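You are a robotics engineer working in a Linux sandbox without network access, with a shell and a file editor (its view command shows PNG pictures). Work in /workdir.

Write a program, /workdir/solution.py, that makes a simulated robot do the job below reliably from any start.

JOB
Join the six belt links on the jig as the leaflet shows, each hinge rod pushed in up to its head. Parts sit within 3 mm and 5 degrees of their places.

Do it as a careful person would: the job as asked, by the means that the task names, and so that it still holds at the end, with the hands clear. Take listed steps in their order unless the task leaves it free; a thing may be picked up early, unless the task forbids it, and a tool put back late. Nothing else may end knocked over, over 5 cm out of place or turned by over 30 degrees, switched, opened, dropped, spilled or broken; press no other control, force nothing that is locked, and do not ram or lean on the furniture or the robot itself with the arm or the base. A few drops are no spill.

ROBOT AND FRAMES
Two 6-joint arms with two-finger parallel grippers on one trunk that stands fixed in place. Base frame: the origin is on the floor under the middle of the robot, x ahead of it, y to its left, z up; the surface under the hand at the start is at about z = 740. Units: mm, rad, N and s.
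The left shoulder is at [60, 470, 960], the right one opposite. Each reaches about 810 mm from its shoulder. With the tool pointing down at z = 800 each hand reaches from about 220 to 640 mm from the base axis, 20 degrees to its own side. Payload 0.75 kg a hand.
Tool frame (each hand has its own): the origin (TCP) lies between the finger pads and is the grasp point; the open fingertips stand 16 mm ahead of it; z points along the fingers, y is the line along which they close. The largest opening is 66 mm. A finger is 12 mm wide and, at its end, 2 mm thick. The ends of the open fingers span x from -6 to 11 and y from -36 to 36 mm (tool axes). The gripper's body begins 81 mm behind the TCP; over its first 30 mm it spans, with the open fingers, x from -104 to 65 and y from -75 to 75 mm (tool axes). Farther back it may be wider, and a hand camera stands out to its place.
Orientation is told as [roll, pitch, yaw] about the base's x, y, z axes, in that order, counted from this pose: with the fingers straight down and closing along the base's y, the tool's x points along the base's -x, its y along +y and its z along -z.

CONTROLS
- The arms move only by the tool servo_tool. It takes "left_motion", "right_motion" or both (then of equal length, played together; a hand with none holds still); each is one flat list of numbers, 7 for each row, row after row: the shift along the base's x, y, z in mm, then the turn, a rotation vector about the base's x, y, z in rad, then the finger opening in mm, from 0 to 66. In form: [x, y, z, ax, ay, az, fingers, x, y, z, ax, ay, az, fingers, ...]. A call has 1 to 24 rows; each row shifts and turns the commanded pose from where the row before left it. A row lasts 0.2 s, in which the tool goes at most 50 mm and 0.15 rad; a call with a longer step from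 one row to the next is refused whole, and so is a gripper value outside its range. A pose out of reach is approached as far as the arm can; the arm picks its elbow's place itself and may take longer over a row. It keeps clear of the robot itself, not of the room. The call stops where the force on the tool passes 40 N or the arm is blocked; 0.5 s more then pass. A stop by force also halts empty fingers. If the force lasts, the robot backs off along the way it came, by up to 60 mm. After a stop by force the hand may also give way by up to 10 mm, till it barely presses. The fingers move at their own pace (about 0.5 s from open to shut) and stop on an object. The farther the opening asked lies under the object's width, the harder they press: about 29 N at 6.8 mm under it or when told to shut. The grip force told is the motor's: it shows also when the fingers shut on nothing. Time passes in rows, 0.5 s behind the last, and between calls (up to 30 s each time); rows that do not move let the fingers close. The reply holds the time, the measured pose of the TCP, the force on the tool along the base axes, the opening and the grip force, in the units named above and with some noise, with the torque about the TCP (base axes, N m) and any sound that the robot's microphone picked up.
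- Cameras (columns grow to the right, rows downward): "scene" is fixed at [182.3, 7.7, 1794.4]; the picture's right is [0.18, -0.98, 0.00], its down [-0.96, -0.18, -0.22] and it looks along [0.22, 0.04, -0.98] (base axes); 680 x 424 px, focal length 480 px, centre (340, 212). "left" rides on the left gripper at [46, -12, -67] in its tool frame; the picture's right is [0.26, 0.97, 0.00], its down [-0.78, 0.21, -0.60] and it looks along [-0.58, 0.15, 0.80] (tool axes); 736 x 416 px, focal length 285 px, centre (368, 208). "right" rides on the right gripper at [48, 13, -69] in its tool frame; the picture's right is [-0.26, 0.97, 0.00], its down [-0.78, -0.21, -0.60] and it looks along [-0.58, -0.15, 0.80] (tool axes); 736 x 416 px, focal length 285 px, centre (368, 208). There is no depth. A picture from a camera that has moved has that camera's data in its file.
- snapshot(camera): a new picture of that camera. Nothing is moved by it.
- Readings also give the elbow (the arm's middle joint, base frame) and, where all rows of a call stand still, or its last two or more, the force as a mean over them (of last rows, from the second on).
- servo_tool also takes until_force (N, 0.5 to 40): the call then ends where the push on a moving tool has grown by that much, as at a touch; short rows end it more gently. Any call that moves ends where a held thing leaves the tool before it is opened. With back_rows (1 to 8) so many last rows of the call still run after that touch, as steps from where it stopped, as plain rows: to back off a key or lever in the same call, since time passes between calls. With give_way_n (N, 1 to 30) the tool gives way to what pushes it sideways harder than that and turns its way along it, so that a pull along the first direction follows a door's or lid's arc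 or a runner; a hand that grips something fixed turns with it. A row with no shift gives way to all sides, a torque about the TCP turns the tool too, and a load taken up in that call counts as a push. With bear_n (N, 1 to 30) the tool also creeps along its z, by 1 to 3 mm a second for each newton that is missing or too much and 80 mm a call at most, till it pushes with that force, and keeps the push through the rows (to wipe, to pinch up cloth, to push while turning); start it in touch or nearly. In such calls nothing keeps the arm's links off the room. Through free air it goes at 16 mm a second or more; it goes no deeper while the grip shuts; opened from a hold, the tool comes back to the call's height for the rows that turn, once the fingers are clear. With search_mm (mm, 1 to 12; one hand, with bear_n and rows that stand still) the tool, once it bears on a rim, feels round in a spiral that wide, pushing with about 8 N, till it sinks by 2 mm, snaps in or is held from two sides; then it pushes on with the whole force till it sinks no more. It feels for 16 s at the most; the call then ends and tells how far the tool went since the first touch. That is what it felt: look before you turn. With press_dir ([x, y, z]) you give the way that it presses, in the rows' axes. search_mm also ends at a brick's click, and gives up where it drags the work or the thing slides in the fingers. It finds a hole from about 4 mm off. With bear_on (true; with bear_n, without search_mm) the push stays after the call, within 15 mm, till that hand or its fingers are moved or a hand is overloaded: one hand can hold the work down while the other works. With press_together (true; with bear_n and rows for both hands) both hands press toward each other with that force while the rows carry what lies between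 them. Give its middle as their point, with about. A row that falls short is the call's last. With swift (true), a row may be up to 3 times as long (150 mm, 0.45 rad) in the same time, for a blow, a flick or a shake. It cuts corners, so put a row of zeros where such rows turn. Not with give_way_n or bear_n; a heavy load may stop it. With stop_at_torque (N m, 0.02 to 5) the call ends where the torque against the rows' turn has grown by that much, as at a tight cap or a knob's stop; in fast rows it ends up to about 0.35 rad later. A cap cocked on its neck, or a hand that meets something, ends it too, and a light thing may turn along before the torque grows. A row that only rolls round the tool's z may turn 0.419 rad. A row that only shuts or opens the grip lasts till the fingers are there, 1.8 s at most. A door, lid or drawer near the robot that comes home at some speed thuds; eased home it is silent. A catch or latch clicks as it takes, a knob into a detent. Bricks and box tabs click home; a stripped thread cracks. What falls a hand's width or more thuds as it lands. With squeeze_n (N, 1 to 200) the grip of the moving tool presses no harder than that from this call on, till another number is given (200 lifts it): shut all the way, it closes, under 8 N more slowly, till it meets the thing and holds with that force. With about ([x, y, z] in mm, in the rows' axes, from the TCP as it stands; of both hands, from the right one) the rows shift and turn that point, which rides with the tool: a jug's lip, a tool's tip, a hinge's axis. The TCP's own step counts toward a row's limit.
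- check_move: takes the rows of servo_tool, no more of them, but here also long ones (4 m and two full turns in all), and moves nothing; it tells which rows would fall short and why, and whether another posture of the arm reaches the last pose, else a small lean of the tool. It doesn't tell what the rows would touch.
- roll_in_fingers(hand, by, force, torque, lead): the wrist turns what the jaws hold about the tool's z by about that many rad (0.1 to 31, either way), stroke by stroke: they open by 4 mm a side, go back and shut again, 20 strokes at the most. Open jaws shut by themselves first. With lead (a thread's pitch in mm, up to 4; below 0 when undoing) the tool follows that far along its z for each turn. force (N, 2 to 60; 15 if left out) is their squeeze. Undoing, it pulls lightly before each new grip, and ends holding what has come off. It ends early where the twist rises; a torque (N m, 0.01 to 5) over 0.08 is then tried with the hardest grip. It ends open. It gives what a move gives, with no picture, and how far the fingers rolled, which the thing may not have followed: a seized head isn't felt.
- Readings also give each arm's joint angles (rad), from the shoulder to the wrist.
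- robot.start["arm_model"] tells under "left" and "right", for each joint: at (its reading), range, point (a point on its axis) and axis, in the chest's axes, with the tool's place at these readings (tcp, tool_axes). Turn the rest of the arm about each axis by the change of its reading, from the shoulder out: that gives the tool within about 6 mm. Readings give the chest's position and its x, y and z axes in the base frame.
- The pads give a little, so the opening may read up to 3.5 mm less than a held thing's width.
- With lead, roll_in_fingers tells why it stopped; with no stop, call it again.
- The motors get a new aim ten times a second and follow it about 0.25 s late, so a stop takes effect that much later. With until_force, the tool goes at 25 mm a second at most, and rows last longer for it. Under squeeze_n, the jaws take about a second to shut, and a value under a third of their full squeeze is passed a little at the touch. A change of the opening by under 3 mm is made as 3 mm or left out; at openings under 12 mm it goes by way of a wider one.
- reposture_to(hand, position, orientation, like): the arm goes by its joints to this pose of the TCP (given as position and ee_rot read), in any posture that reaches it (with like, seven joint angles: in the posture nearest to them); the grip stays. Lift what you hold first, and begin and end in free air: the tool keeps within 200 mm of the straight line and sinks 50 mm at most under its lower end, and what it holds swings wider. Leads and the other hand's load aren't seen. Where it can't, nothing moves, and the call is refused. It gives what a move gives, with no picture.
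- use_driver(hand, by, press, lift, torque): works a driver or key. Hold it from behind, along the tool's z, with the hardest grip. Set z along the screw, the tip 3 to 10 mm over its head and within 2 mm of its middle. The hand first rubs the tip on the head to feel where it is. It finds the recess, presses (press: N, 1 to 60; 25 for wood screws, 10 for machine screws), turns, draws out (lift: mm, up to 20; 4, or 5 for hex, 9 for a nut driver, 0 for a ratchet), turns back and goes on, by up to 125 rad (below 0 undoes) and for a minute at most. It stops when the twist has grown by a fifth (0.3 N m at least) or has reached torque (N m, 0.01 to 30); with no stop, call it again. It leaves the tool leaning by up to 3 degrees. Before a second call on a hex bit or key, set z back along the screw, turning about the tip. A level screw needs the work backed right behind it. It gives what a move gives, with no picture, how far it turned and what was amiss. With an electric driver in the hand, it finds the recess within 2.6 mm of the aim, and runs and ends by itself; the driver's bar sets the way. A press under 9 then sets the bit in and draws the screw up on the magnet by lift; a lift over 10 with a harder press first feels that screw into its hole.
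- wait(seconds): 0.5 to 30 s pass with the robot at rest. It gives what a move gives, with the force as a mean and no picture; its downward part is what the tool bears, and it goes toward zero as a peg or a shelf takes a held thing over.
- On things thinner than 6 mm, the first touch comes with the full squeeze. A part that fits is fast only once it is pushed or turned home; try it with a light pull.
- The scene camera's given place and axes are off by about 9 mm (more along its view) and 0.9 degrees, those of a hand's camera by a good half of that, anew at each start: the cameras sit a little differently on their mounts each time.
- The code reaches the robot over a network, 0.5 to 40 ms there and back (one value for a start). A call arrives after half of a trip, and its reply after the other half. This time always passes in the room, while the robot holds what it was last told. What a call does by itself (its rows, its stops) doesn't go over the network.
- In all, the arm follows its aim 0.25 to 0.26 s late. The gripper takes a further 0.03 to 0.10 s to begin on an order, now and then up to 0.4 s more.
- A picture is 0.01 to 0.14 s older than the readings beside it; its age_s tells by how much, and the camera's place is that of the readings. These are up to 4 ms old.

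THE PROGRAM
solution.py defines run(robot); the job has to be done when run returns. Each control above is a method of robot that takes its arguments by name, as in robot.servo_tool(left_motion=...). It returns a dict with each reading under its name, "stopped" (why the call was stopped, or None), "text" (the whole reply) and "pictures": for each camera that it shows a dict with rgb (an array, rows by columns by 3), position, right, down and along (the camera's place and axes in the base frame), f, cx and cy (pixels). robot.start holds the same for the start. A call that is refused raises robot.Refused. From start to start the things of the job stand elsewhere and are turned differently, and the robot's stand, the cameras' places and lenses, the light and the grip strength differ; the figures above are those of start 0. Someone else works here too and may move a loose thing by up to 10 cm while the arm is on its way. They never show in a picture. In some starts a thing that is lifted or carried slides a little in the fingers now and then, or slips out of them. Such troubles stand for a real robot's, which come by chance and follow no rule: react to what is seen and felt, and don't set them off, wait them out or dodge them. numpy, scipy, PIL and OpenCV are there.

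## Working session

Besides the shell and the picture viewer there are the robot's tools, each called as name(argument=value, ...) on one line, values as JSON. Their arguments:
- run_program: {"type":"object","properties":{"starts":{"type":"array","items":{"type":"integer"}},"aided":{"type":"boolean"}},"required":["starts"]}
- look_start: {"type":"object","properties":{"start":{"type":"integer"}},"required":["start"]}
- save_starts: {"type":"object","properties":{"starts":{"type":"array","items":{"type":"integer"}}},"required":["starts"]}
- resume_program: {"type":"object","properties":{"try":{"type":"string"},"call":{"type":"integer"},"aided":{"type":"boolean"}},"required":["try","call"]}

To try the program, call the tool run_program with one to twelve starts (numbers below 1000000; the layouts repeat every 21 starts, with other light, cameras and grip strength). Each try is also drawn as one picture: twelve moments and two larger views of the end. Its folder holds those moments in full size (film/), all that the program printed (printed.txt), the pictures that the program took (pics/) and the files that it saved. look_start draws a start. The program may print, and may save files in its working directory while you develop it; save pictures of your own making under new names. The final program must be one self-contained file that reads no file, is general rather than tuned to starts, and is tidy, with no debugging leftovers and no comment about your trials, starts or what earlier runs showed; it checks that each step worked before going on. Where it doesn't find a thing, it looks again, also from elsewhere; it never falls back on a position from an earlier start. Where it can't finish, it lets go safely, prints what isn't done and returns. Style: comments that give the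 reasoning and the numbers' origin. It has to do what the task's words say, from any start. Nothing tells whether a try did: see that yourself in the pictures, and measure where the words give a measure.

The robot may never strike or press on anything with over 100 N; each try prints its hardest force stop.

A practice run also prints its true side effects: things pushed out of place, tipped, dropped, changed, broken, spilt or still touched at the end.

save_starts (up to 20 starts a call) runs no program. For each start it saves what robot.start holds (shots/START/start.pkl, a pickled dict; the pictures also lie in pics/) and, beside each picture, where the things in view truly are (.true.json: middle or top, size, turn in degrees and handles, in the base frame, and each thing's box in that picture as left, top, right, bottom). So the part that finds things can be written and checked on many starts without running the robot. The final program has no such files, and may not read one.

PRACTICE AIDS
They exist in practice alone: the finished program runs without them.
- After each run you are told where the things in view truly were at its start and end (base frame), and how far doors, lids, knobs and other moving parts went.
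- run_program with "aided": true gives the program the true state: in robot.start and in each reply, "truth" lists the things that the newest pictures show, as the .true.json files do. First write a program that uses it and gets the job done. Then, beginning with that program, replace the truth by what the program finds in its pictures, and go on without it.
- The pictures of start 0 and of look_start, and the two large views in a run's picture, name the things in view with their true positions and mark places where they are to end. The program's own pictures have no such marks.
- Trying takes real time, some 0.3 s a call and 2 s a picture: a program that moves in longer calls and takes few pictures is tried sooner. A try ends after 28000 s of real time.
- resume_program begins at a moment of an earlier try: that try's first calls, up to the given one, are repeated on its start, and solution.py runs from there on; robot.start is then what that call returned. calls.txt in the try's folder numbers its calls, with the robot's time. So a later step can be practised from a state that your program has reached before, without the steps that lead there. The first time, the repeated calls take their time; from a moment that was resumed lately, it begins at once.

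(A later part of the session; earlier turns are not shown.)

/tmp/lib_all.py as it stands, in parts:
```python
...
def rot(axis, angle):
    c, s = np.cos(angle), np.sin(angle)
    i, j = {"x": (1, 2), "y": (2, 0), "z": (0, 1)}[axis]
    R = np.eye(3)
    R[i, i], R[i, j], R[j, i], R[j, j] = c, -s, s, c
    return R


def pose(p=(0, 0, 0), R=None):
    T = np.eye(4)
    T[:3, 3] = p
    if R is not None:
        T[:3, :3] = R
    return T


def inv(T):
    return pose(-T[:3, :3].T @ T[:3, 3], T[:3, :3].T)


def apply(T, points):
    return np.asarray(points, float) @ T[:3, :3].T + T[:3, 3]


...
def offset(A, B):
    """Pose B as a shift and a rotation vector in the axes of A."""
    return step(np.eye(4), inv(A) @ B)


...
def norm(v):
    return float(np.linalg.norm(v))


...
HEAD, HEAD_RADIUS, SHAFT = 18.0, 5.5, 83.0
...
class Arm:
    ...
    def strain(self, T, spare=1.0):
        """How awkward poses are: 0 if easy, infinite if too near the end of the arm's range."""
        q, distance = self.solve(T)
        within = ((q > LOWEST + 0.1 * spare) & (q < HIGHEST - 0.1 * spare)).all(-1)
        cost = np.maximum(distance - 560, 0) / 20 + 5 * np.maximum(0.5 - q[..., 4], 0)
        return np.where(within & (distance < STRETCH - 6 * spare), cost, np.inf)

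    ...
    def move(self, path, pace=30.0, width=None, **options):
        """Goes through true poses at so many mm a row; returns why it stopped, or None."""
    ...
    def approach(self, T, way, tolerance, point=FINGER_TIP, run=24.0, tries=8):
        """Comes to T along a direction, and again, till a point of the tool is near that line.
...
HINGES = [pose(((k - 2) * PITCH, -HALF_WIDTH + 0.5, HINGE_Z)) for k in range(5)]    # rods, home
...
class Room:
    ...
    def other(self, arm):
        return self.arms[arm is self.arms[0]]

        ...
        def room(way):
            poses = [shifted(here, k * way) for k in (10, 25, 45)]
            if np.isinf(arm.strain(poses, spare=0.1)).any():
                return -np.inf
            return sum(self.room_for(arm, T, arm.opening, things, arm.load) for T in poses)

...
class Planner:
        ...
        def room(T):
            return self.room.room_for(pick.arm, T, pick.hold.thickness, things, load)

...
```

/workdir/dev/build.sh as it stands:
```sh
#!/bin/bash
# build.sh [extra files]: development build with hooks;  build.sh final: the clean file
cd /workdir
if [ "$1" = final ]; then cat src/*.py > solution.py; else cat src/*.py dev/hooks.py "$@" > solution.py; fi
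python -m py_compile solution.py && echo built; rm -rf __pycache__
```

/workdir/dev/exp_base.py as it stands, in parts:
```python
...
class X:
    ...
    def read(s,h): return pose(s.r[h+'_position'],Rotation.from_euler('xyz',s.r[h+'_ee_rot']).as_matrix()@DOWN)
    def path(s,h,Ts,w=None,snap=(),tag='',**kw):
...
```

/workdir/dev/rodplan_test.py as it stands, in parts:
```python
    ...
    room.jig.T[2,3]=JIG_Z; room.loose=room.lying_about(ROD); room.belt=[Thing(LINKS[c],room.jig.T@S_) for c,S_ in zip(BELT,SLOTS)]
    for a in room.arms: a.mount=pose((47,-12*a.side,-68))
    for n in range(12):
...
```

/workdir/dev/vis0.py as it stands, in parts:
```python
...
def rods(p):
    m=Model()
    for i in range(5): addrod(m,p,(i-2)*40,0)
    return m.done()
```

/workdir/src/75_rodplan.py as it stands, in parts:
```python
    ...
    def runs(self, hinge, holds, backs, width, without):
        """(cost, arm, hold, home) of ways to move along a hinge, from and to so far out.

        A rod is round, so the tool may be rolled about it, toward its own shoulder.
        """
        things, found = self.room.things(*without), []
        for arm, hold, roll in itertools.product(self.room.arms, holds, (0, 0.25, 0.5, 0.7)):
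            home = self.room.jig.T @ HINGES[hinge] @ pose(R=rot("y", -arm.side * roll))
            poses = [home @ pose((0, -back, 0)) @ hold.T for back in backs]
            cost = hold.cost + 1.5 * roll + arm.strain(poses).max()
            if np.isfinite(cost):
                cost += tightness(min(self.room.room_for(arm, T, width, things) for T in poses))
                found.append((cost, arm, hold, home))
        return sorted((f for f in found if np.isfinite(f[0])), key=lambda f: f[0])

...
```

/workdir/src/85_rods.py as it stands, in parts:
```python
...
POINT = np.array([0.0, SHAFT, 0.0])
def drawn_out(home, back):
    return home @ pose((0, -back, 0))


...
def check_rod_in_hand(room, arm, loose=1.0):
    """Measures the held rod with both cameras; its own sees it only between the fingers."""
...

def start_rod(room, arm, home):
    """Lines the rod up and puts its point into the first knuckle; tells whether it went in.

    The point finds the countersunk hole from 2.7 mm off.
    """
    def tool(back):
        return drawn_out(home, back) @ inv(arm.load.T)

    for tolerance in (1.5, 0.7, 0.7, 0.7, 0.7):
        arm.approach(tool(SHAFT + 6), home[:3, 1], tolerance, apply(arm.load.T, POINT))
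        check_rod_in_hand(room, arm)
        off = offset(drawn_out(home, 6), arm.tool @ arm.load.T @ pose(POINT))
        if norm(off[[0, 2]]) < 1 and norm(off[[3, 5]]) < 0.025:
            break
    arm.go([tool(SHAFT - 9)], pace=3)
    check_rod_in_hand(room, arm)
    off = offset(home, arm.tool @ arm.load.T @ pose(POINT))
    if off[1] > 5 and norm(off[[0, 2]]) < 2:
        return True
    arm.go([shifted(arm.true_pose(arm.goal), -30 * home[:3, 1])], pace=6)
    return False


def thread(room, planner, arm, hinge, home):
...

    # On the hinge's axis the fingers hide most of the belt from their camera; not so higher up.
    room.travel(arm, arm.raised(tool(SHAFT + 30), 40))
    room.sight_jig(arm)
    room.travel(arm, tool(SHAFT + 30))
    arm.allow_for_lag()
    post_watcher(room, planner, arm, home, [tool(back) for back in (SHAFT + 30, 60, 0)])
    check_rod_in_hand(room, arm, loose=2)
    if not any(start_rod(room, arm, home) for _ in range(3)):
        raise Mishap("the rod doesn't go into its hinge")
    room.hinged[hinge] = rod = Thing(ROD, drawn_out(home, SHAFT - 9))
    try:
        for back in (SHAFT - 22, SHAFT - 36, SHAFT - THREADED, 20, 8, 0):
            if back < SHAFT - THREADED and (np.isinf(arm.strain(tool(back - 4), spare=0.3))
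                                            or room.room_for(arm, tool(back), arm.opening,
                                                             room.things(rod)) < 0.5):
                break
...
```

```bash
cd /workdir; cat > dev/sub.py <<'E'
def sub(path, old, new):
    s=open(path).read()
    assert s.count(old)==1, (path, old, s.count(old))
    open(path,'w').write(s.replace(old,new))
E
python - <<'E'
import sys; sys.path.insert(0,'dev')
from sub import sub
p='src/75_rodplan.py'
sub(p,'''            home = self.room.jig.T @ HINGES[hinge] @ pose(R=rot("y", -arm.side * roll))
            poses = [home @ pose((0, -back, 0)) @ hold.T for back in backs]
            cost = hold.cost + 1.5 * roll + arm.strain(poses).max()
''','''            rolled = pose(R=rot("y", -arm.side * roll))
            home = self.room.jig.T @ HINGES[hinge] @ rolled
            poses = [home @ pose((0, -back, 0)) @ hold.T for back in backs]
            # The other hand will watch from its own side; if this camera looks at the rod from
            # that side too, the two views cross too flatly to place the point.
            x, _, z = (rolled @ hold.T @ arm.mount)[:3, 3]
            alike = max(arm.side * np.arctan2(x, z) - 0.25, 0)
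            cost = hold.cost + 1.5 * roll + 5 * alike + arm.strain(poses).max()
''')
p='src/85_rods.py'
sub(p,'''def start_rod(room, arm, home):
    """Lines the rod up and puts its point into the first knuckle; tells whether it went in.

    The point finds the countersunk hole from 2.7 mm off.
    """
    def tool(back):
        return drawn_out(home, back) @ inv(arm.load.T)

    for tolerance in (1.5, 0.7, 0.7, 0.7, 0.7):
        arm.approach(tool(SHAFT + 6), home[:3, 1], tolerance, apply(arm.load.T, POINT))
        check_rod_in_hand(room, arm)
        off = offset(drawn_out(home, 6), arm.tool @ arm.load.T @ pose(POINT))
''','''def start_rod(room, arm, home, aside):
    """Lines the rod up and puts its point into the first knuckle; tells whether it went in.

    The point finds the countersunk hole from 2.7 mm off. Its place is least sure along the
    watcher's line of sight, so that is the way in which it is aimed so many mm aside.
    """
    def tool(back):
        return drawn_out(home, back) @ inv(arm.load.T)

    watcher = room.other(arm)
    sight = apply(inv(home), (watcher.tool @ watcher.mount)[:3, 3]) * (1, 0, 1)
    home = home @ pose(aside * sight / norm(sight))
    for tolerance in (1.5, 0.7, 0.7, 0.7, 0.7):
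        arm.approach(tool(SHAFT + 6), home[:3, 1], tolerance, apply(arm.load.T, POINT))
        check_rod_in_hand(room, arm)
        off = offset(drawn_out(home, 6), arm.tool @ arm.load.T @ pose(POINT))
''')
sub(p,'''    if off[1] > 5 and norm(off[[0, 2]]) < 2:''','''    if off[1] > 5 and norm(off[[0, 2]]) < 3:''')
sub(p,'''any(start_rod(room, arm, home) for _ in range(3))''','''any(start_rod(room, arm, home, aside) for aside in (0, 0, 2, -2))''')
s=open('dev/rodplan_test.py').read().replace("a.mount=pose((47,-12*a.side,-68))","a.mount=pose((47,-12.5*a.side,-68))")
E
cat > src/00_header.py <<'E'
"""Sets six belt links on their jig and joins them with five hinge rods.

The scene camera gives a rough map of the table before every move. All fine work is done by the
hands' cameras: measured shapes of the jig, the links and the rods are fitted to the edges in
their pictures, which also shows by how much the arms' readings are off.

A link is taken by its rib, measured in the fingers, lowered onto its teeth and looked at again.
A rod is taken by its head, lined up with its hinge under both hands' cameras, pushed in, and
seen to be home. A part that no arm can take all the way goes by a free spot on the table.
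When a step fails, the hands are emptied, lost parts are looked for, and the move is planned anew.

Poses are 4 x 4 matrices; lengths are in mm and angles in rad.
"""
E
dev/build.sh; (python dev/rodplan_test.py 0 1 2 3 4 5 6 7 8 9 > /tmp/p1.txt 2>&1 &  python dev/rodplan_test.py 10 11 12 13 14 15 16 17 18 19 > /tmp/p2.txt 2>&1; wait); cat /tmp/p1.txt /tmp/p2.txt | grep '^[0-9]' | sed -E 's/ d[0-9]+ p[lr][0-9.]+//g' | cut -c1-200
```

```text
built
0: | R0.3 l41 r40 | R0.2 l35 r29 | R0.5 l28 r14 | R0.3 l28 r0 | R1.0 l28 r0 10s
1: | R0.3 l28 r14 | R0.6 l28 r0 | R0.9 l28 r0 | R1.4 l28 r0 | R1.8 l28 r0 11s
2: | R0.1 l20 r14 | R0.4 l20 r0 | R0.7 l20 r0 | R0.7 l20 r0 | R1.4 l20 r0 10s
3: | R0.8 l41 r14 | R1.6 l10 r14 | R1.9 l10 r0 | R2.6 l10 r0 | R3.2 l10 r0 6s
4: | R0.8 l10 r40 | R0.8 l10 r29 | R1.0 l20 r0 | R1.0 l10 r0 | R1.1 l10 r0 7s
5: | R0.7 l20 >[-150, -64] | L0.2 l18 r0 | R1.2 l41 r40 | R1.6 l20 r29 | R2.0 l10 r29 | R2.6 l10 r14 8s
6: | L0.7 l20 r0 | R0.2 l35 r40 | R0.6 l35 r29 | R1.0 l35 r14 | R1.9 l28 r0 10s
7: | R0.3 l41 r14 | R0.5 l41 r14 | R1.4 l35 r0 | R2.1 l10 r0 | R2.2 l10 r0 6s
8: | R1.2 l41 r29 | R1.8 l10 r14 | R1.9 l10 r14 | R2.0 l10 r0 | R2.1 l10 r0 7s
9: | L1.1 l20 r0 | L1.2 l28 r0 | R0.6 l28 r40 | R0.2 l20 r29 | R0.5 l20 r14 10s
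10: | R1.1 l20 >[-155, -53] | L0.1 l18 r0 | R0.7 l41 r40 | R0.9 l20 r29 | R1.1 l35 r14 | R1.2 l28 r0 12s
11: | L3.3 l20 r0 | R0.8 l20 r14 | R0.7 l20 r14 | R0.7 l20 r0 | R0.9 l20 r0 10s
12: | R0.3 l41 r40 | R0.2 l28 r29 | R0.7 l28 r14 | R1.5 l28 r0 | R2.2 l28 r0 10s
13: | R0.2 l35 r14 | R0.2 l35 r0 | R0.5 l28 r0 | R1.0 l28 r0 | R1.6 l28 r0 9s
14: | R0.2 l35 r40 | R0.4 l28 r29 | R0.8 l28 r14 | R1.4 l20 r0 | R1.5 l20 r0 9s
15: | R0.7 l41 r29 | R0.7 l41 r14 | R1.4 l20 r14 | R1.5 l20 r0 | R1.8 l10 r0 9s
16: | R0.2 l35 r14 | R0.8 l28 r0 | R0.9 l28 r0 | R0.9 l28 r0 | R1.1 l20 r0 10s
17: | R0.5 l20 >[-122, -165] | L0.1 l18 rnan | R0.8 l41 r40 | R0.9 l28 r29 | R0.9 l20 r14 | R1.1 l20 rnan 12s
18: | R0.0 l28 r29 | R0.8 l28 r14 | R0.8 l20 r14 | R1.4 l20 r0 | R1.7 l20 r0 9s
19: | R0.9 l41 r29 | R1.0 l41 r14 | R1.8 l20 r0 | R1.8 l20 r0 | R5.7 l0 >[-30, -228] | R0.3 l18 r0 9s
```

run_program(starts=[20,27,38,47,52,21,22,23,24,25,28,30])

```text
start 20: the program ran to its end; ended at 1490 s after 726 calls; force stops 0; side effects: none; picture: runs/019_start20/film.png
truly, at the start (base frame, mm): blue belt link middle [337.0, 311.0, 754.0], turned 89.0 degrees; white flight link middle [417.0, 96.0, 765.0], turned 74.0 degrees; blue belt link middle [514.0, 396.0, 754.0], turned -158.0 degrees; yellow marker link middle [361.0, 474.0, 754.0], turned -20.0 degrees; white flight link middle [442.0, 210.0, 765.0], turned -154.0 degrees; blue belt link middle [715.0, 217.0, 754.0], turned 86.0 degrees; hinge rod middle [398.0, -235.0, 769.0], turned -110.0 degrees; hinge rod middle [385.0, -273.0, 769.0], turned -110.0 degrees; hinge rod middle [371.0, -311.0, 769.0], turned -110.0 degrees; hinge rod middle [357.0, -348.0, 769.0], turned -110.0 degrees; hinge rod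 middle [343.0, -386.0, 769.0], turned -110.0 degrees; notched rod rest middle [380.0, -314.0, 755.0], turned -110.0 degrees; leaflet middle [805.0, -106.0, 873.0], turned -107.0 degrees
truly, at the end (base frame, mm): blue belt link middle [530.0, 135.0, 799.0], turned -90.0 degrees; white flight link middle [530.0, 85.0, 810.0], turned 90.0 degrees; blue belt link middle [530.0, 35.0, 799.0], turned 90.0 degrees; yellow marker link middle [530.0, -15.0, 799.0], turned -90.0 degrees; white flight link middle [530.0, -65.0, 810.0], turned 90.0 degrees; blue belt link middle [530.0, -115.0, 799.0], turned 90.0 degrees; hinge rod middle [521.0, -90.0, 791.0], turned -90.0 degrees; hinge rod middle [521.0, -40.0, 791.0], turned -90.0 degrees; hinge rod middle [522.0, 10.0, 791.0], turned -90.0 degrees; hinge rod middle [522.0, 60.0, 791.0], turned -90.0 degrees; hinge rod middle [521.0, 110.0, 791.0], turned -90.0 degrees
Trying again: the left arm stopped: stopped in row 4 (left hand): the held thing left the tool; the commanded pose is now the measured one
Done: the six links are joined, and each rod was seen to be in up to its head.

start 27: the program ran to its end; ended at 1340 s after 673 calls; force stops 0; side effects: none; picture: runs/019_start27/film.png
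truly, at the start (base frame, mm): blue belt link middle [360.0, 200.0, 754.0], turned 78.0 degrees; white flight link middle [546.0, 243.0, 765.0], turned -9.0 degrees; blue belt link middle [665.0, 329.0, 754.0], turned 25.0 degrees; yellow marker link middle [527.0, 541.0, 754.0], turned -16.0 degrees; white flight link middle [369.0, 426.0, 765.0], turned 37.0 degrees; blue belt link middle [654.0, 444.0, 754.0], turned -3.0 degrees; hinge rod middle [339.0, -44.0, 769.0], turned -81.0 degrees; hinge rod middle [345.0, -84.0, 769.0], turned -81.0 degrees; hinge rod middle [351.0, -123.0, 769.0], turned -81.0 degrees; hinge rod middle [357.0, -163.0, 769.0], turned -81.0 degrees; hinge rod middle [363.0, -202.0, 769.0], turned -81.0 degrees; notched rod rest middle [360.0, -122.0, 755.0], turned -81.0 degrees; leaflet middle [758.0, 17.0, 873.0], turned -76.0 degrees
truly, at the end (base frame, mm): blue belt link middle [480.0, 235.0, 799.0], turned -90.0 degrees; white flight link middle [480.0, 35.0, 810.0], turned 90.0 degrees; blue belt link middle [480.0, 135.0, 799.0], turned 90.0 degrees; yellow marker link middle [480.0, 85.0, 799.0], turned -90.0 degrees; white flight link middle [480.0, 185.0, 810.0], turned -90.0 degrees; blue belt link middle [480.0, -15.0, 799.0], turned 90.0 degrees; hinge rod middle [471.0, 210.0, 791.0], turned -90.0 degrees; hinge rod middle [471.0, 160.0, 791.0], turned -90.0 degrees; hinge rod middle [471.0, 111.0, 791.0], turned -90.0 degrees; hinge rod middle [472.0, 60.0, 791.0], turned -90.0 degrees; hinge rod middle [472.0, 10.0, 791.0], turned -90.0 degrees
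Done: the six links are joined, and each rod was seen to be in up to its head.

start 38: the program ran to its end; ended at 3398 s after 1216 calls; force stops 0; side effects: none; picture: runs/019_start38/film.png
truly, at the start (base frame, mm): blue belt link middle [363.0, 266.0, 754.0], turned 37.0 degrees; white flight link middle [478.0, 466.0, 765.0], turned -43.0 degrees; blue belt link middle [580.0, 323.0, 754.0], turned 94.0 degrees; yellow marker link middle [443.0, 601.0, 754.0], turned 90.0 degrees; white flight link middle [570.0, 211.0, 765.0], turned -174.0 degrees; blue belt link middle [601.0, 514.0, 754.0], turned -77.0 degrees; hinge rod middle [470.0, -156.0, 769.0], turned -86.0 degrees; hinge rod middle [473.0, -196.0, 769.0], turned -86.0 degrees; hinge rod middle [475.0, -236.0, 769.0], turned -86.0 degrees; hinge rod middle [478.0, -276.0, 769.0], turned -86.0 degrees; hinge rod middle [481.0, -316.0, 769.0], turned -86.0 degrees; notched rod rest middle [485.0, -235.0, 755.0], turned -86.0 degrees
truly, at the end (base frame, mm): blue belt link middle [480.0, 135.0, 799.0], turned -90.0 degrees; white flight link middle [480.0, 36.0, 810.0], turned -90.0 degrees; blue belt link middle [480.0, 235.0, 799.0], turned 90.0 degrees; yellow marker link middle [480.0, 85.0, 799.0], turned -90.0 degrees; white flight link middle [480.0, 185.0, 810.0], turned -89.0 degrees; blue belt link middle [480.0, -14.0, 799.0], turned -90.0 degrees; hinge rod middle [472.0, 160.0, 791.0], turned -89.0 degrees; hinge rod middle [471.0, -167.0, 769.0], turned -86.0 degrees; hinge rod middle [370.0, -66.0, 744.0], turned -158.0 degrees; hinge rod middle [342.0, 117.0, 744.0], turned -32.0 degrees; hinge rod middle [470.0, 210.0, 791.0], turned -89.0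 degrees
Trying again: the fingers have missed the part
Trying again: the fingers have missed the part
Trying again: the part isn't where it was
Trying again: the right arm can't reach
Trying again: the part isn't where it was
Trying again: the fingers have missed the part
Trying again: the right arm can't reach
Trying again: the right hand finds no free way
Trying again: the fingers have missed the part
Trying again: the part isn't where it was
Trying again: the fingers have missed the part
Trying again: the part isn't where it was
Trying again: the rod isn't in the fingers
Trying again: the part isn't where it was
Trying again: the part isn't where it was
Trying again: the part isn't where it was
Trying again: the part isn't where it was
Not done: the rod of hinge 3 from the left isn't home.
Not done: the rod of hinge 4 from the left isn't home.
Not done: the rod of hinge 5 from the left isn't home.

start 47: the program ran to its end; ended at 1788 s after 813 calls; force stops 0; side effects: none; picture: runs/019_start47/film.png
truly, at the start (base frame, mm): blue belt link middle [479.0, -19.0, 754.0], turned 102.0 degrees; white flight link middle [384.0, 222.0, 765.0], turned 152.0 degrees; blue belt link middle [391.0, 361.0, 754.0], turned 116.0 degrees; yellow marker link middle [509.0, 540.0, 754.0], turned 60.0 degrees; white flight link middle [559.0, 340.0, 765.0], turned 113.0 degrees; blue belt link middle [746.0, 387.0, 754.0], turned -14.0 degrees; hinge rod middle [470.0, -218.0, 769.0], turned -76.0 degrees; hinge rod middle [479.0, -257.0, 769.0], turned -76.0 degrees; hinge rod middle [489.0, -296.0, 769.0], turned -76.0 degrees; hinge rod middle [498.0, -335.0, 769.0], turned -76.0 degrees; hinge rod middle [507.0, -374.0, 769.0], turned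 -76.0 degrees; notched rod rest middle [498.0, -294.0, 755.0], turned -76.0 degrees
truly, at the end (base frame, mm): blue belt link middle [580.0, 85.0, 799.0], turned -89.0 degrees; white flight link middle [580.0, -15.0, 810.0], turned -89.0 degrees; blue belt link middle [580.0, 185.0, 799.0], turned -89.0 degrees; yellow marker link middle [580.0, 35.0, 799.0], turned 91.0 degrees; white flight link middle [580.0, 135.0, 810.0], turned 91.0 degrees; blue belt link middle [580.0, -65.0, 799.0], turned -90.0 degrees; hinge rod middle [572.0, 160.0, 791.0], turned -89.0 degrees; hinge rod middle [572.0, 110.0, 791.0], turned -89.0 degrees; hinge rod middle [571.0, 60.0, 791.0], turned -89.0 degrees; hinge rod middle [572.0, 10.0, 791.0], turned -89.0 degrees; hinge rod middle [572.0, -40.0, 791.0], turned -89.0 degrees
Done: the six links are joined, and each rod was seen to be in up to its head.

start 52: the program ran to its end; ended at 835 s after 282 calls; force stops 0; side effects: none; picture: runs/019_start52/film.png
truly, at the start (base frame, mm): blue belt link middle [438.0, 260.0, 754.0], turned 76.0 degrees; white flight link middle [515.0, 421.0, 765.0], turned 127.0 degrees; blue belt link middle [510.0, 69.0, 754.0], turned 10.0 degrees; yellow marker link middle [379.0, 500.0, 754.0], turned 166.0 degrees; white flight link middle [372.0, 59.0, 765.0], turned 18.0 degrees; blue belt link middle [636.0, 535.0, 754.0], turned -134.0 degrees; hinge rod middle [366.0, -89.0, 769.0], turned -78.0 degrees; hinge rod middle [375.0, -128.0, 769.0], turned -78.0 degrees; hinge rod middle [383.0, -168.0, 769.0], turned -78.0 degrees; hinge rod middle [391.0, -207.0, 769.0], turned -78.0 degrees; hinge rod middle [399.0, -246.0, 769.0], turned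 -78.0 degrees; notched rod rest middle [392.0, -166.0, 755.0], turned -78.0 degrees
truly, at the end (base frame, mm): blue belt link middle [580.0, 185.0, 799.0], turned 90.0 degrees; white flight link middle [577.0, 361.0, 765.0], turned 124.0 degrees; blue belt link middle [510.0, 69.0, 754.0], turned 10.0 degrees; yellow marker link middle [379.0, 500.0, 754.0], turned 166.0 degrees; white flight link middle [372.0, 59.0, 765.0], turned 18.0 degrees; blue belt link middle [636.0, 535.0, 754.0], turned -134.0 degrees; hinge rod middle [366.0, -89.0, 769.0], turned -78.0 degrees; hinge rod middle [375.0, -128.0, 769.0], turned -78.0 degrees; hinge rod middle [383.0, -168.0, 769.0], turned -78.0 degrees; hinge rod middle [391.0, -207.0, 769.0], turned -78.0 degrees; hinge rod middle [399.0, -246.0, 769.0], turned -78.0 degrees
Trying again: no white link is to be had
Trying again: no white link is to be had
Trying again: no white link is to be had
Trying again: no white link is to be had
Trying again: no white link is to be had
Trying again: no white link is to be had
Trying again: no white link is to be had
Trying again: no white link is to be had
Trying again: no white link is to be had
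Trying again: no white link is to be had
Not done: link 2 from the left (white) isn't on the jig.
Not done: link 3 from the left (blue) isn't on the jig.
Not done: link 4 from the left (yellow) isn't on the jig.
Not done: link 5 from the left (white) isn't on the jig.
Not done: link 6 from the left (blue) isn't on the jig.
Not done: the rod of hinge 1 from the left isn't home.
Not done: the rod of hinge 2 from the left isn't home.
Not done: the rod of hinge 3 from the left isn't home.
Not done: the rod of hinge 4 from the left isn't home.
Not done: the rod of hinge 5 from the left isn't home.

start 21: the program ran to its end; ended at 1387 s after 680 calls; force stops 0; side effects: none; picture: runs/019_start21/film.png
truly, at the start (base frame, mm): blue belt link middle [590.0, 338.0, 754.0], turned -174.0 degrees; white flight link middle [424.0, 423.0, 765.0], turned 11.0 degrees; blue belt link middle [384.0, 58.0, 754.0], turned -138.0 degrees; yellow marker link middle [331.0, 224.0, 754.0], turned -14.0 degrees; white flight link middle [559.0, 129.0, 765.0], turned -48.0 degrees; blue belt link middle [486.0, 294.0, 754.0], turned -145.0 degrees; hinge rod middle [415.0, -193.0, 769.0], turned -103.0 degrees; hinge rod middle [406.0, -232.0, 769.0], turned -103.0 degrees; hinge rod middle [396.0, -271.0, 769.0], turned -103.0 degrees; hinge rod middle [387.0, -310.0, 769.0], turned -103.0 degrees; hinge rod middle [378.0, -349.0, 769.0], turned -103.0 degrees; notched rod rest middle [406.0, -273.0, 755.0], turned -103.0 degrees
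truly, at the end (base frame, mm): blue belt link middle [480.0, -65.0, 799.0], turned 90.0 degrees; white flight link middle [480.0, 135.0, 810.0], turned -90.0 degrees; blue belt link middle [480.0, 85.0, 799.0], turned -90.0 degrees; yellow marker link middle [480.0, 35.0, 799.0], turned -91.0 degrees; white flight link middle [480.0, -15.0, 810.0], turned -89.0 degrees; blue belt link middle [480.0, 185.0, 799.0], turned 90.0 degrees; hinge rod middle [471.0, -40.0, 791.0], turned -89.0 degrees; hinge rod middle [471.0, 10.0, 791.0], turned -90.0 degrees; hinge rod middle [471.0, 60.0, 791.0], turned -90.0 degrees; hinge rod middle [472.0, 110.0, 791.0], turned -90.0 degrees; hinge rod middle [472.0, 160.0, 791.0], turned -90.0 degrees
Done: the six links are joined, and each rod was seen to be in up to its head.

start 22: the program ran to its end; ended at 1861 s after 855 calls; force stops 0; side effects: none; picture: runs/019_start22/film.png
truly, at the start (base frame, mm): blue belt link middle [520.0, 430.0, 754.0], turned 131.0 degrees; white flight link middle [559.0, 37.0, 765.0], turned -114.0 degrees; blue belt link middle [559.0, -65.0, 754.0], turned -94.0 degrees; yellow marker link middle [334.0, 396.0, 754.0], turned 43.0 degrees; white flight link middle [397.0, -15.0, 765.0], turned 159.0 degrees; blue belt link middle [523.0, 211.0, 754.0], turned -78.0 degrees; hinge rod middle [425.0, -278.0, 769.0], turned -122.0 degrees; hinge rod middle [404.0, -312.0, 769.0], turned -122.0 degrees; hinge rod middle [383.0, -346.0, 769.0], turned -122.0 degrees; hinge rod middle [362.0, -380.0, 769.0], turned -122.0 degrees; hinge rod middle [341.0, -414.0, 769.0], turned -122.0 degrees; notched rod rest middle [391.0, -351.0, 755.0], turned -122.0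 degrees; leaflet middle [769.0, 92.0, 873.0], turned -92.0 degrees
truly, at the end (base frame, mm): blue belt link middle [480.0, -165.0, 799.0], turned 90.0 degrees; white flight link middle [480.0, -115.0, 810.0], turned 90.0 degrees; blue belt link middle [480.0, -15.0, 799.0], turned -90.0 degrees; yellow marker link middle [480.0, -65.0, 799.0], turned 90.0 degrees; white flight link middle [480.0, 35.0, 810.0], turned -90.0 degrees; blue belt link middle [480.0, 85.0, 799.0], turned -90.0 degrees; hinge rod middle [472.0, -140.0, 791.0], turned -90.0 degrees; hinge rod middle [472.0, -90.0, 791.0], turned -90.0 degrees; hinge rod middle [472.0, -40.0, 791.0], turned -90.0 degrees; hinge rod middle [472.0, 10.0, 791.0], turned -90.0 degrees; hinge rod middle [472.0, 60.0, 791.0], turned -90.0 degrees
Trying again: the right arm stopped: stopped in row 9 (right hand): the held thing left the tool; the commanded pose is now the measured one
Trying again: the right arm stopped: stopped in row 1 (right hand): the held thing left the tool; the commanded pose is now the measured one
Done: the six links are joined, and each rod was seen to be in up to its head.

start 23: the program ran to its end; ended at 629 s after 285 calls; force stops 0; side effects: none; picture: runs/019_start23/film.png
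truly, at the start (base frame, mm): blue belt link middle [359.0, -63.0, 754.0], turned -32.0 degrees; white flight link middle [397.0, 333.0, 765.0], turned 174.0 degrees; blue belt link middle [518.0, 17.0, 754.0], turned -83.0 degrees; yellow marker link middle [359.0, 206.0, 754.0], turned -14.0 degrees; white flight link middle [542.0, 264.0, 765.0], turned 148.0 degrees; blue belt link middle [522.0, 379.0, 754.0], turned 71.0 degrees; hinge rod middle [454.0, -224.0, 769.0], turned -118.0 degrees; hinge rod middle [436.0, -259.0, 769.0], turned -118.0 degrees; hinge rod middle [417.0, -295.0, 769.0], turned -118.0 degrees; hinge rod middle [399.0, -330.0, 769.0], turned -118.0 degrees; hinge rod middle [380.0, -365.0, 769.0], turned -118.0 degrees; notched rod rest middle [426.0, -299.0, 755.0], turned -118.0 degrees; leaflet middle [715.0, 70.0, 873.0], turned -93.0 degrees
truly, at the end (base frame, mm): blue belt link middle [430.0, 35.0, 799.0], turned -90.0 degrees; white flight link middle [430.0, -65.0, 810.0], turned 90.0 degrees; blue belt link middle [518.0, 17.0, 754.0], turned -83.0 degrees; yellow marker link middle [430.0, -15.0, 799.0], turned 90.0 degrees; white flight link middle [430.0, 85.0, 810.0], turned 90.0 degrees; blue belt link middle [430.0, 135.0, 799.0], turned 90.0 degrees; hinge rod middle [454.0, -224.0, 769.0], turned -118.0 degrees; hinge rod middle [436.0, -259.0, 769.0], turned -118.0 degrees; hinge rod middle [417.0, -295.0, 769.0], turned -118.0 degrees; hinge rod middle [399.0, -330.0, 769.0], turned -118.0 degrees; hinge rod middle [380.0, -365.0, 769.0], turned -118.0 degrees
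Trying again: no blue link is to be had
Trying again: no blue link is to be had
Trying again: no blue link is to be had
Trying again: no blue link is to be had
Trying again: no blue link is to be had
Trying again: no blue link is to be had
Trying again: no blue link is to be had
Trying again: no blue link is to be had
Trying again: no blue link is to be had
Trying again: no blue link is to be had
Not done: link 6 from the left (blue) isn't on the jig.
Not done: the rod of hinge 1 from the left isn't home.
Not done: the rod of hinge 2 from the left isn't home.
Not done: the rod of hinge 3 from the left isn't home.
Not done: the rod of hinge 4 from the left isn't home.
Not done: the rod of hinge 5 from the left isn't home.

start 24: the program ran to its end; ended at 1776 s after 816 calls; force stops 0; side effects: none; picture: runs/019_start24/film.png
truly, at the start (base frame, mm): blue belt link middle [614.0, 142.0, 754.0], turned -156.0 degrees; white flight link middle [374.0, 187.0, 765.0], turned 94.0 degrees; blue belt link middle [351.0, 50.0, 754.0], turned -133.0 degrees; yellow marker link middle [338.0, 289.0, 754.0], turned 93.0 degrees; white flight link middle [524.0, 330.0, 765.0], turned -167.0 degrees; blue belt link middle [632.0, 263.0, 754.0], turned -174.0 degrees; hinge rod middle [402.0, -270.0, 769.0], turned -69.0 degrees; hinge rod middle [416.0, -308.0, 769.0], turned -69.0 degrees; hinge rod middle [430.0, -345.0, 769.0], turned -69.0 degrees; hinge rod middle [444.0, -383.0, 769.0], turned -69.0 degrees; hinge rod middle [458.0, -420.0, 769.0], turned -69.0 degrees; notched rod rest middle [439.0, -342.0, 755.0], turned -69.0 degrees
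truly, at the end (base frame, mm): blue belt link middle [530.0, 85.0, 799.0], turned -89.0 degrees; white flight link middle [530.0, 35.0, 810.0], turned 91.0 degrees; blue belt link middle [530.0, -15.0, 799.0], turned 91.0 degrees; yellow marker link middle [530.0, -65.0, 799.0], turned -89.0 degrees; white flight link middle [530.0, -115.0, 810.0], turned -89.0 degrees; blue belt link middle [530.0, -165.0, 799.0], turned -90.0 degrees; hinge rod middle [522.0, 60.0, 791.0], turned -89.0 degrees; hinge rod middle [522.0, 10.0, 791.0], turned -89.0 degrees; hinge rod middle [521.0, -40.0, 791.0], turned -89.0 degrees; hinge rod middle [522.0, -90.0, 791.0], turned -89.0 degrees; hinge rod middle [522.0, -140.0, 791.0], turned -90.0 degrees
Done: the six links are joined, and each rod was seen to be in up to its head.

start 25: the program ran to its end; ended at 1678 s after 757 calls; force stops 0; side effects: none; picture: runs/019_start25/film.png
truly, at the start (base frame, mm): blue belt link middle [288.0, 126.0, 754.0], turned 173.0 degrees; white flight link middle [397.0, 556.0, 765.0], turned -107.0 degrees; blue belt link middle [449.0, 346.0, 754.0], turned -43.0 degrees; yellow marker link middle [280.0, 392.0, 754.0], turned -34.0 degrees; white flight link middle [534.0, 150.0, 765.0], turned 161.0 degrees; blue belt link middle [590.0, 341.0, 754.0], turned -107.0 degrees; hinge rod middle [318.0, -109.0, 769.0], turned -56.0 degrees; hinge rod middle [341.0, -142.0, 769.0], turned -56.0 degrees; hinge rod middle [364.0, -175.0, 769.0], turned -56.0 degrees; hinge rod middle [386.0, -208.0, 769.0], turned -56.0 degrees; hinge rod middle [409.0, -241.0, 769.0], turned -56.0 degrees; notched rod rest middle [372.0, -170.0, 755.0], turned -56.0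 degrees
truly, at the end (base frame, mm): blue belt link middle [430.0, 185.0, 799.0], turned 91.0 degrees; white flight link middle [430.0, -15.0, 810.0], turned 91.0 degrees; blue belt link middle [430.0, -65.0, 799.0], turned -90.0 degrees; yellow marker link middle [430.0, 35.0, 799.0], turned -90.0 degrees; white flight link middle [430.0, 135.0, 810.0], turned -89.0 degrees; blue belt link middle [430.0, 85.0, 799.0], turned -90.0 degrees; hinge rod middle [422.0, 10.0, 791.0], turned -90.0 degrees; hinge rod middle [421.0, 60.0, 791.0], turned -90.0 degrees; hinge rod middle [422.0, -40.0, 792.0], turned -90.0 degrees; hinge rod middle [422.0, 110.0, 791.0], turned -90.0 degrees; hinge rod middle [422.0, 160.0, 791.0], turned -89.0 degrees
Trying again: the part isn't where it was
Trying again: the part hasn't come up with the fingers
Done: the six links are joined, and each rod was seen to be in up to its head.

start 28: the program ran to its end; ended at 1636 s after 744 calls; force stops 0; side effects: none; picture: runs/019_start28/film.png
truly, at the start (base frame, mm): blue belt link middle [627.0, 282.0, 754.0], turned 41.0 degrees; white flight link middle [659.0, 72.0, 765.0], turned 147.0 degrees; blue belt link middle [406.0, 12.0, 754.0], turned 125.0 degrees; yellow marker link middle [455.0, 141.0, 754.0], turned -51.0 degrees; white flight link middle [641.0, -188.0, 765.0], turned -32.0 degrees; blue belt link middle [514.0, 317.0, 754.0], turned 7.0 degrees; hinge rod middle [344.0, -288.0, 769.0], turned -54.0 degrees; hinge rod middle [367.0, -320.0, 769.0], turned -54.0 degrees; hinge rod middle [391.0, -352.0, 769.0], turned -54.0 degrees; hinge rod middle [414.0, -385.0, 769.0], turned -54.0 degrees; hinge rod middle [438.0,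 -417.0, 769.0], turned -54.0 degrees; notched rod rest middle [398.0, -347.0, 755.0], turned -54.0 degrees
truly, at the end (base frame, mm): blue belt link middle [530.0, -65.0, 799.0], turned 91.0 degrees; white flight link middle [530.0, -165.0, 810.0], turned 91.0 degrees; blue belt link middle [530.0, 35.0, 799.0], turned 90.0 degrees; yellow marker link middle [530.0, -115.0, 799.0], turned -90.0 degrees; white flight link middle [530.0, -15.0, 810.0], turned -90.0 degrees; blue belt link middle [530.0, -215.0, 799.0], turned -89.0 degrees; hinge rod middle [522.0, -90.0, 791.0], turned -89.0 degrees; hinge rod middle [522.0, -190.0, 791.0], turned -89.0 degrees; hinge rod middle [521.0, -140.0, 791.0], turned -90.0 degrees; hinge rod middle [521.0, -40.0, 791.0], turned -90.0 degrees; hinge rod middle [522.0, 11.0, 791.0], turned -90.0 degrees
Trying again: the part isn't where it was
Done: the six links are joined, and each rod was seen to be in up to its head.

start 30: the program ran to its end; ended at 1437 s after 668 calls; force stops 0; side effects: none; picture: runs/019_start30/film.png
truly, at the start (base frame, mm): blue belt link middle [388.0, 367.0, 754.0], turned -25.0 degrees; white flight link middle [410.0, 560.0, 765.0], turned -98.0 degrees; blue belt link middle [569.0, 362.0, 754.0], turned -38.0 degrees; yellow marker link middle [294.0, 563.0, 754.0], turned 78.0 degrees; white flight link middle [330.0, 161.0, 765.0], turned -28.0 degrees; blue belt link middle [617.0, 610.0, 754.0], turned 37.0 degrees; hinge rod middle [343.0, 25.0, 769.0], turned -62.0 degrees; hinge rod middle [362.0, -10.0, 769.0], turned -62.0 degrees; hinge rod middle [381.0, -45.0, 769.0], turned -62.0 degrees; hinge rod middle [400.0, -80.0, 769.0],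 turned -62.0 degrees; hinge rod middle [419.0, -115.0, 769.0], turned -62.0 degrees; notched rod rest middle [389.0, -40.0, 755.0], turned -62.0 degrees
truly, at the end (base frame, mm): blue belt link middle [480.0, 185.0, 799.0], turned 91.0 degrees; white flight link middle [480.0, 85.0, 810.0], turned 91.0 degrees; blue belt link middle [480.0, 285.0, 799.0], turned -89.0 degrees; yellow marker link middle [480.0, 135.0, 799.0], turned -89.0 degrees; white flight link middle [480.0, 235.0, 810.0], turned -90.0 degrees; blue belt link middle [480.0, 35.0, 799.0], turned 90.0 degrees; hinge rod middle [472.0, 260.0, 791.0], turned -89.0 degrees; hinge rod middle [471.0, 210.0, 791.0], turned -89.0 degrees; hinge rod middle [471.0, 160.0, 791.0], turned -89.0 degrees; hinge rod middle [472.0, 110.0, 791.0], turned -89.0 degrees; hinge rod middle [472.0, 60.0, 791.0], turned -90.0 degrees; spares box lid flap middle [425.0, -981.0, 741.0], turned to 0.0 degrees (shut 90.0, open 0.0)
truly, parts that move: spares box lid flap turns from 90 (shut) to 0 (open) degrees: 0 at the start, 0 to 0 on the way, 0 at the end
Done: the six links are joined, and each rod was seen to be in up to its head.
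```

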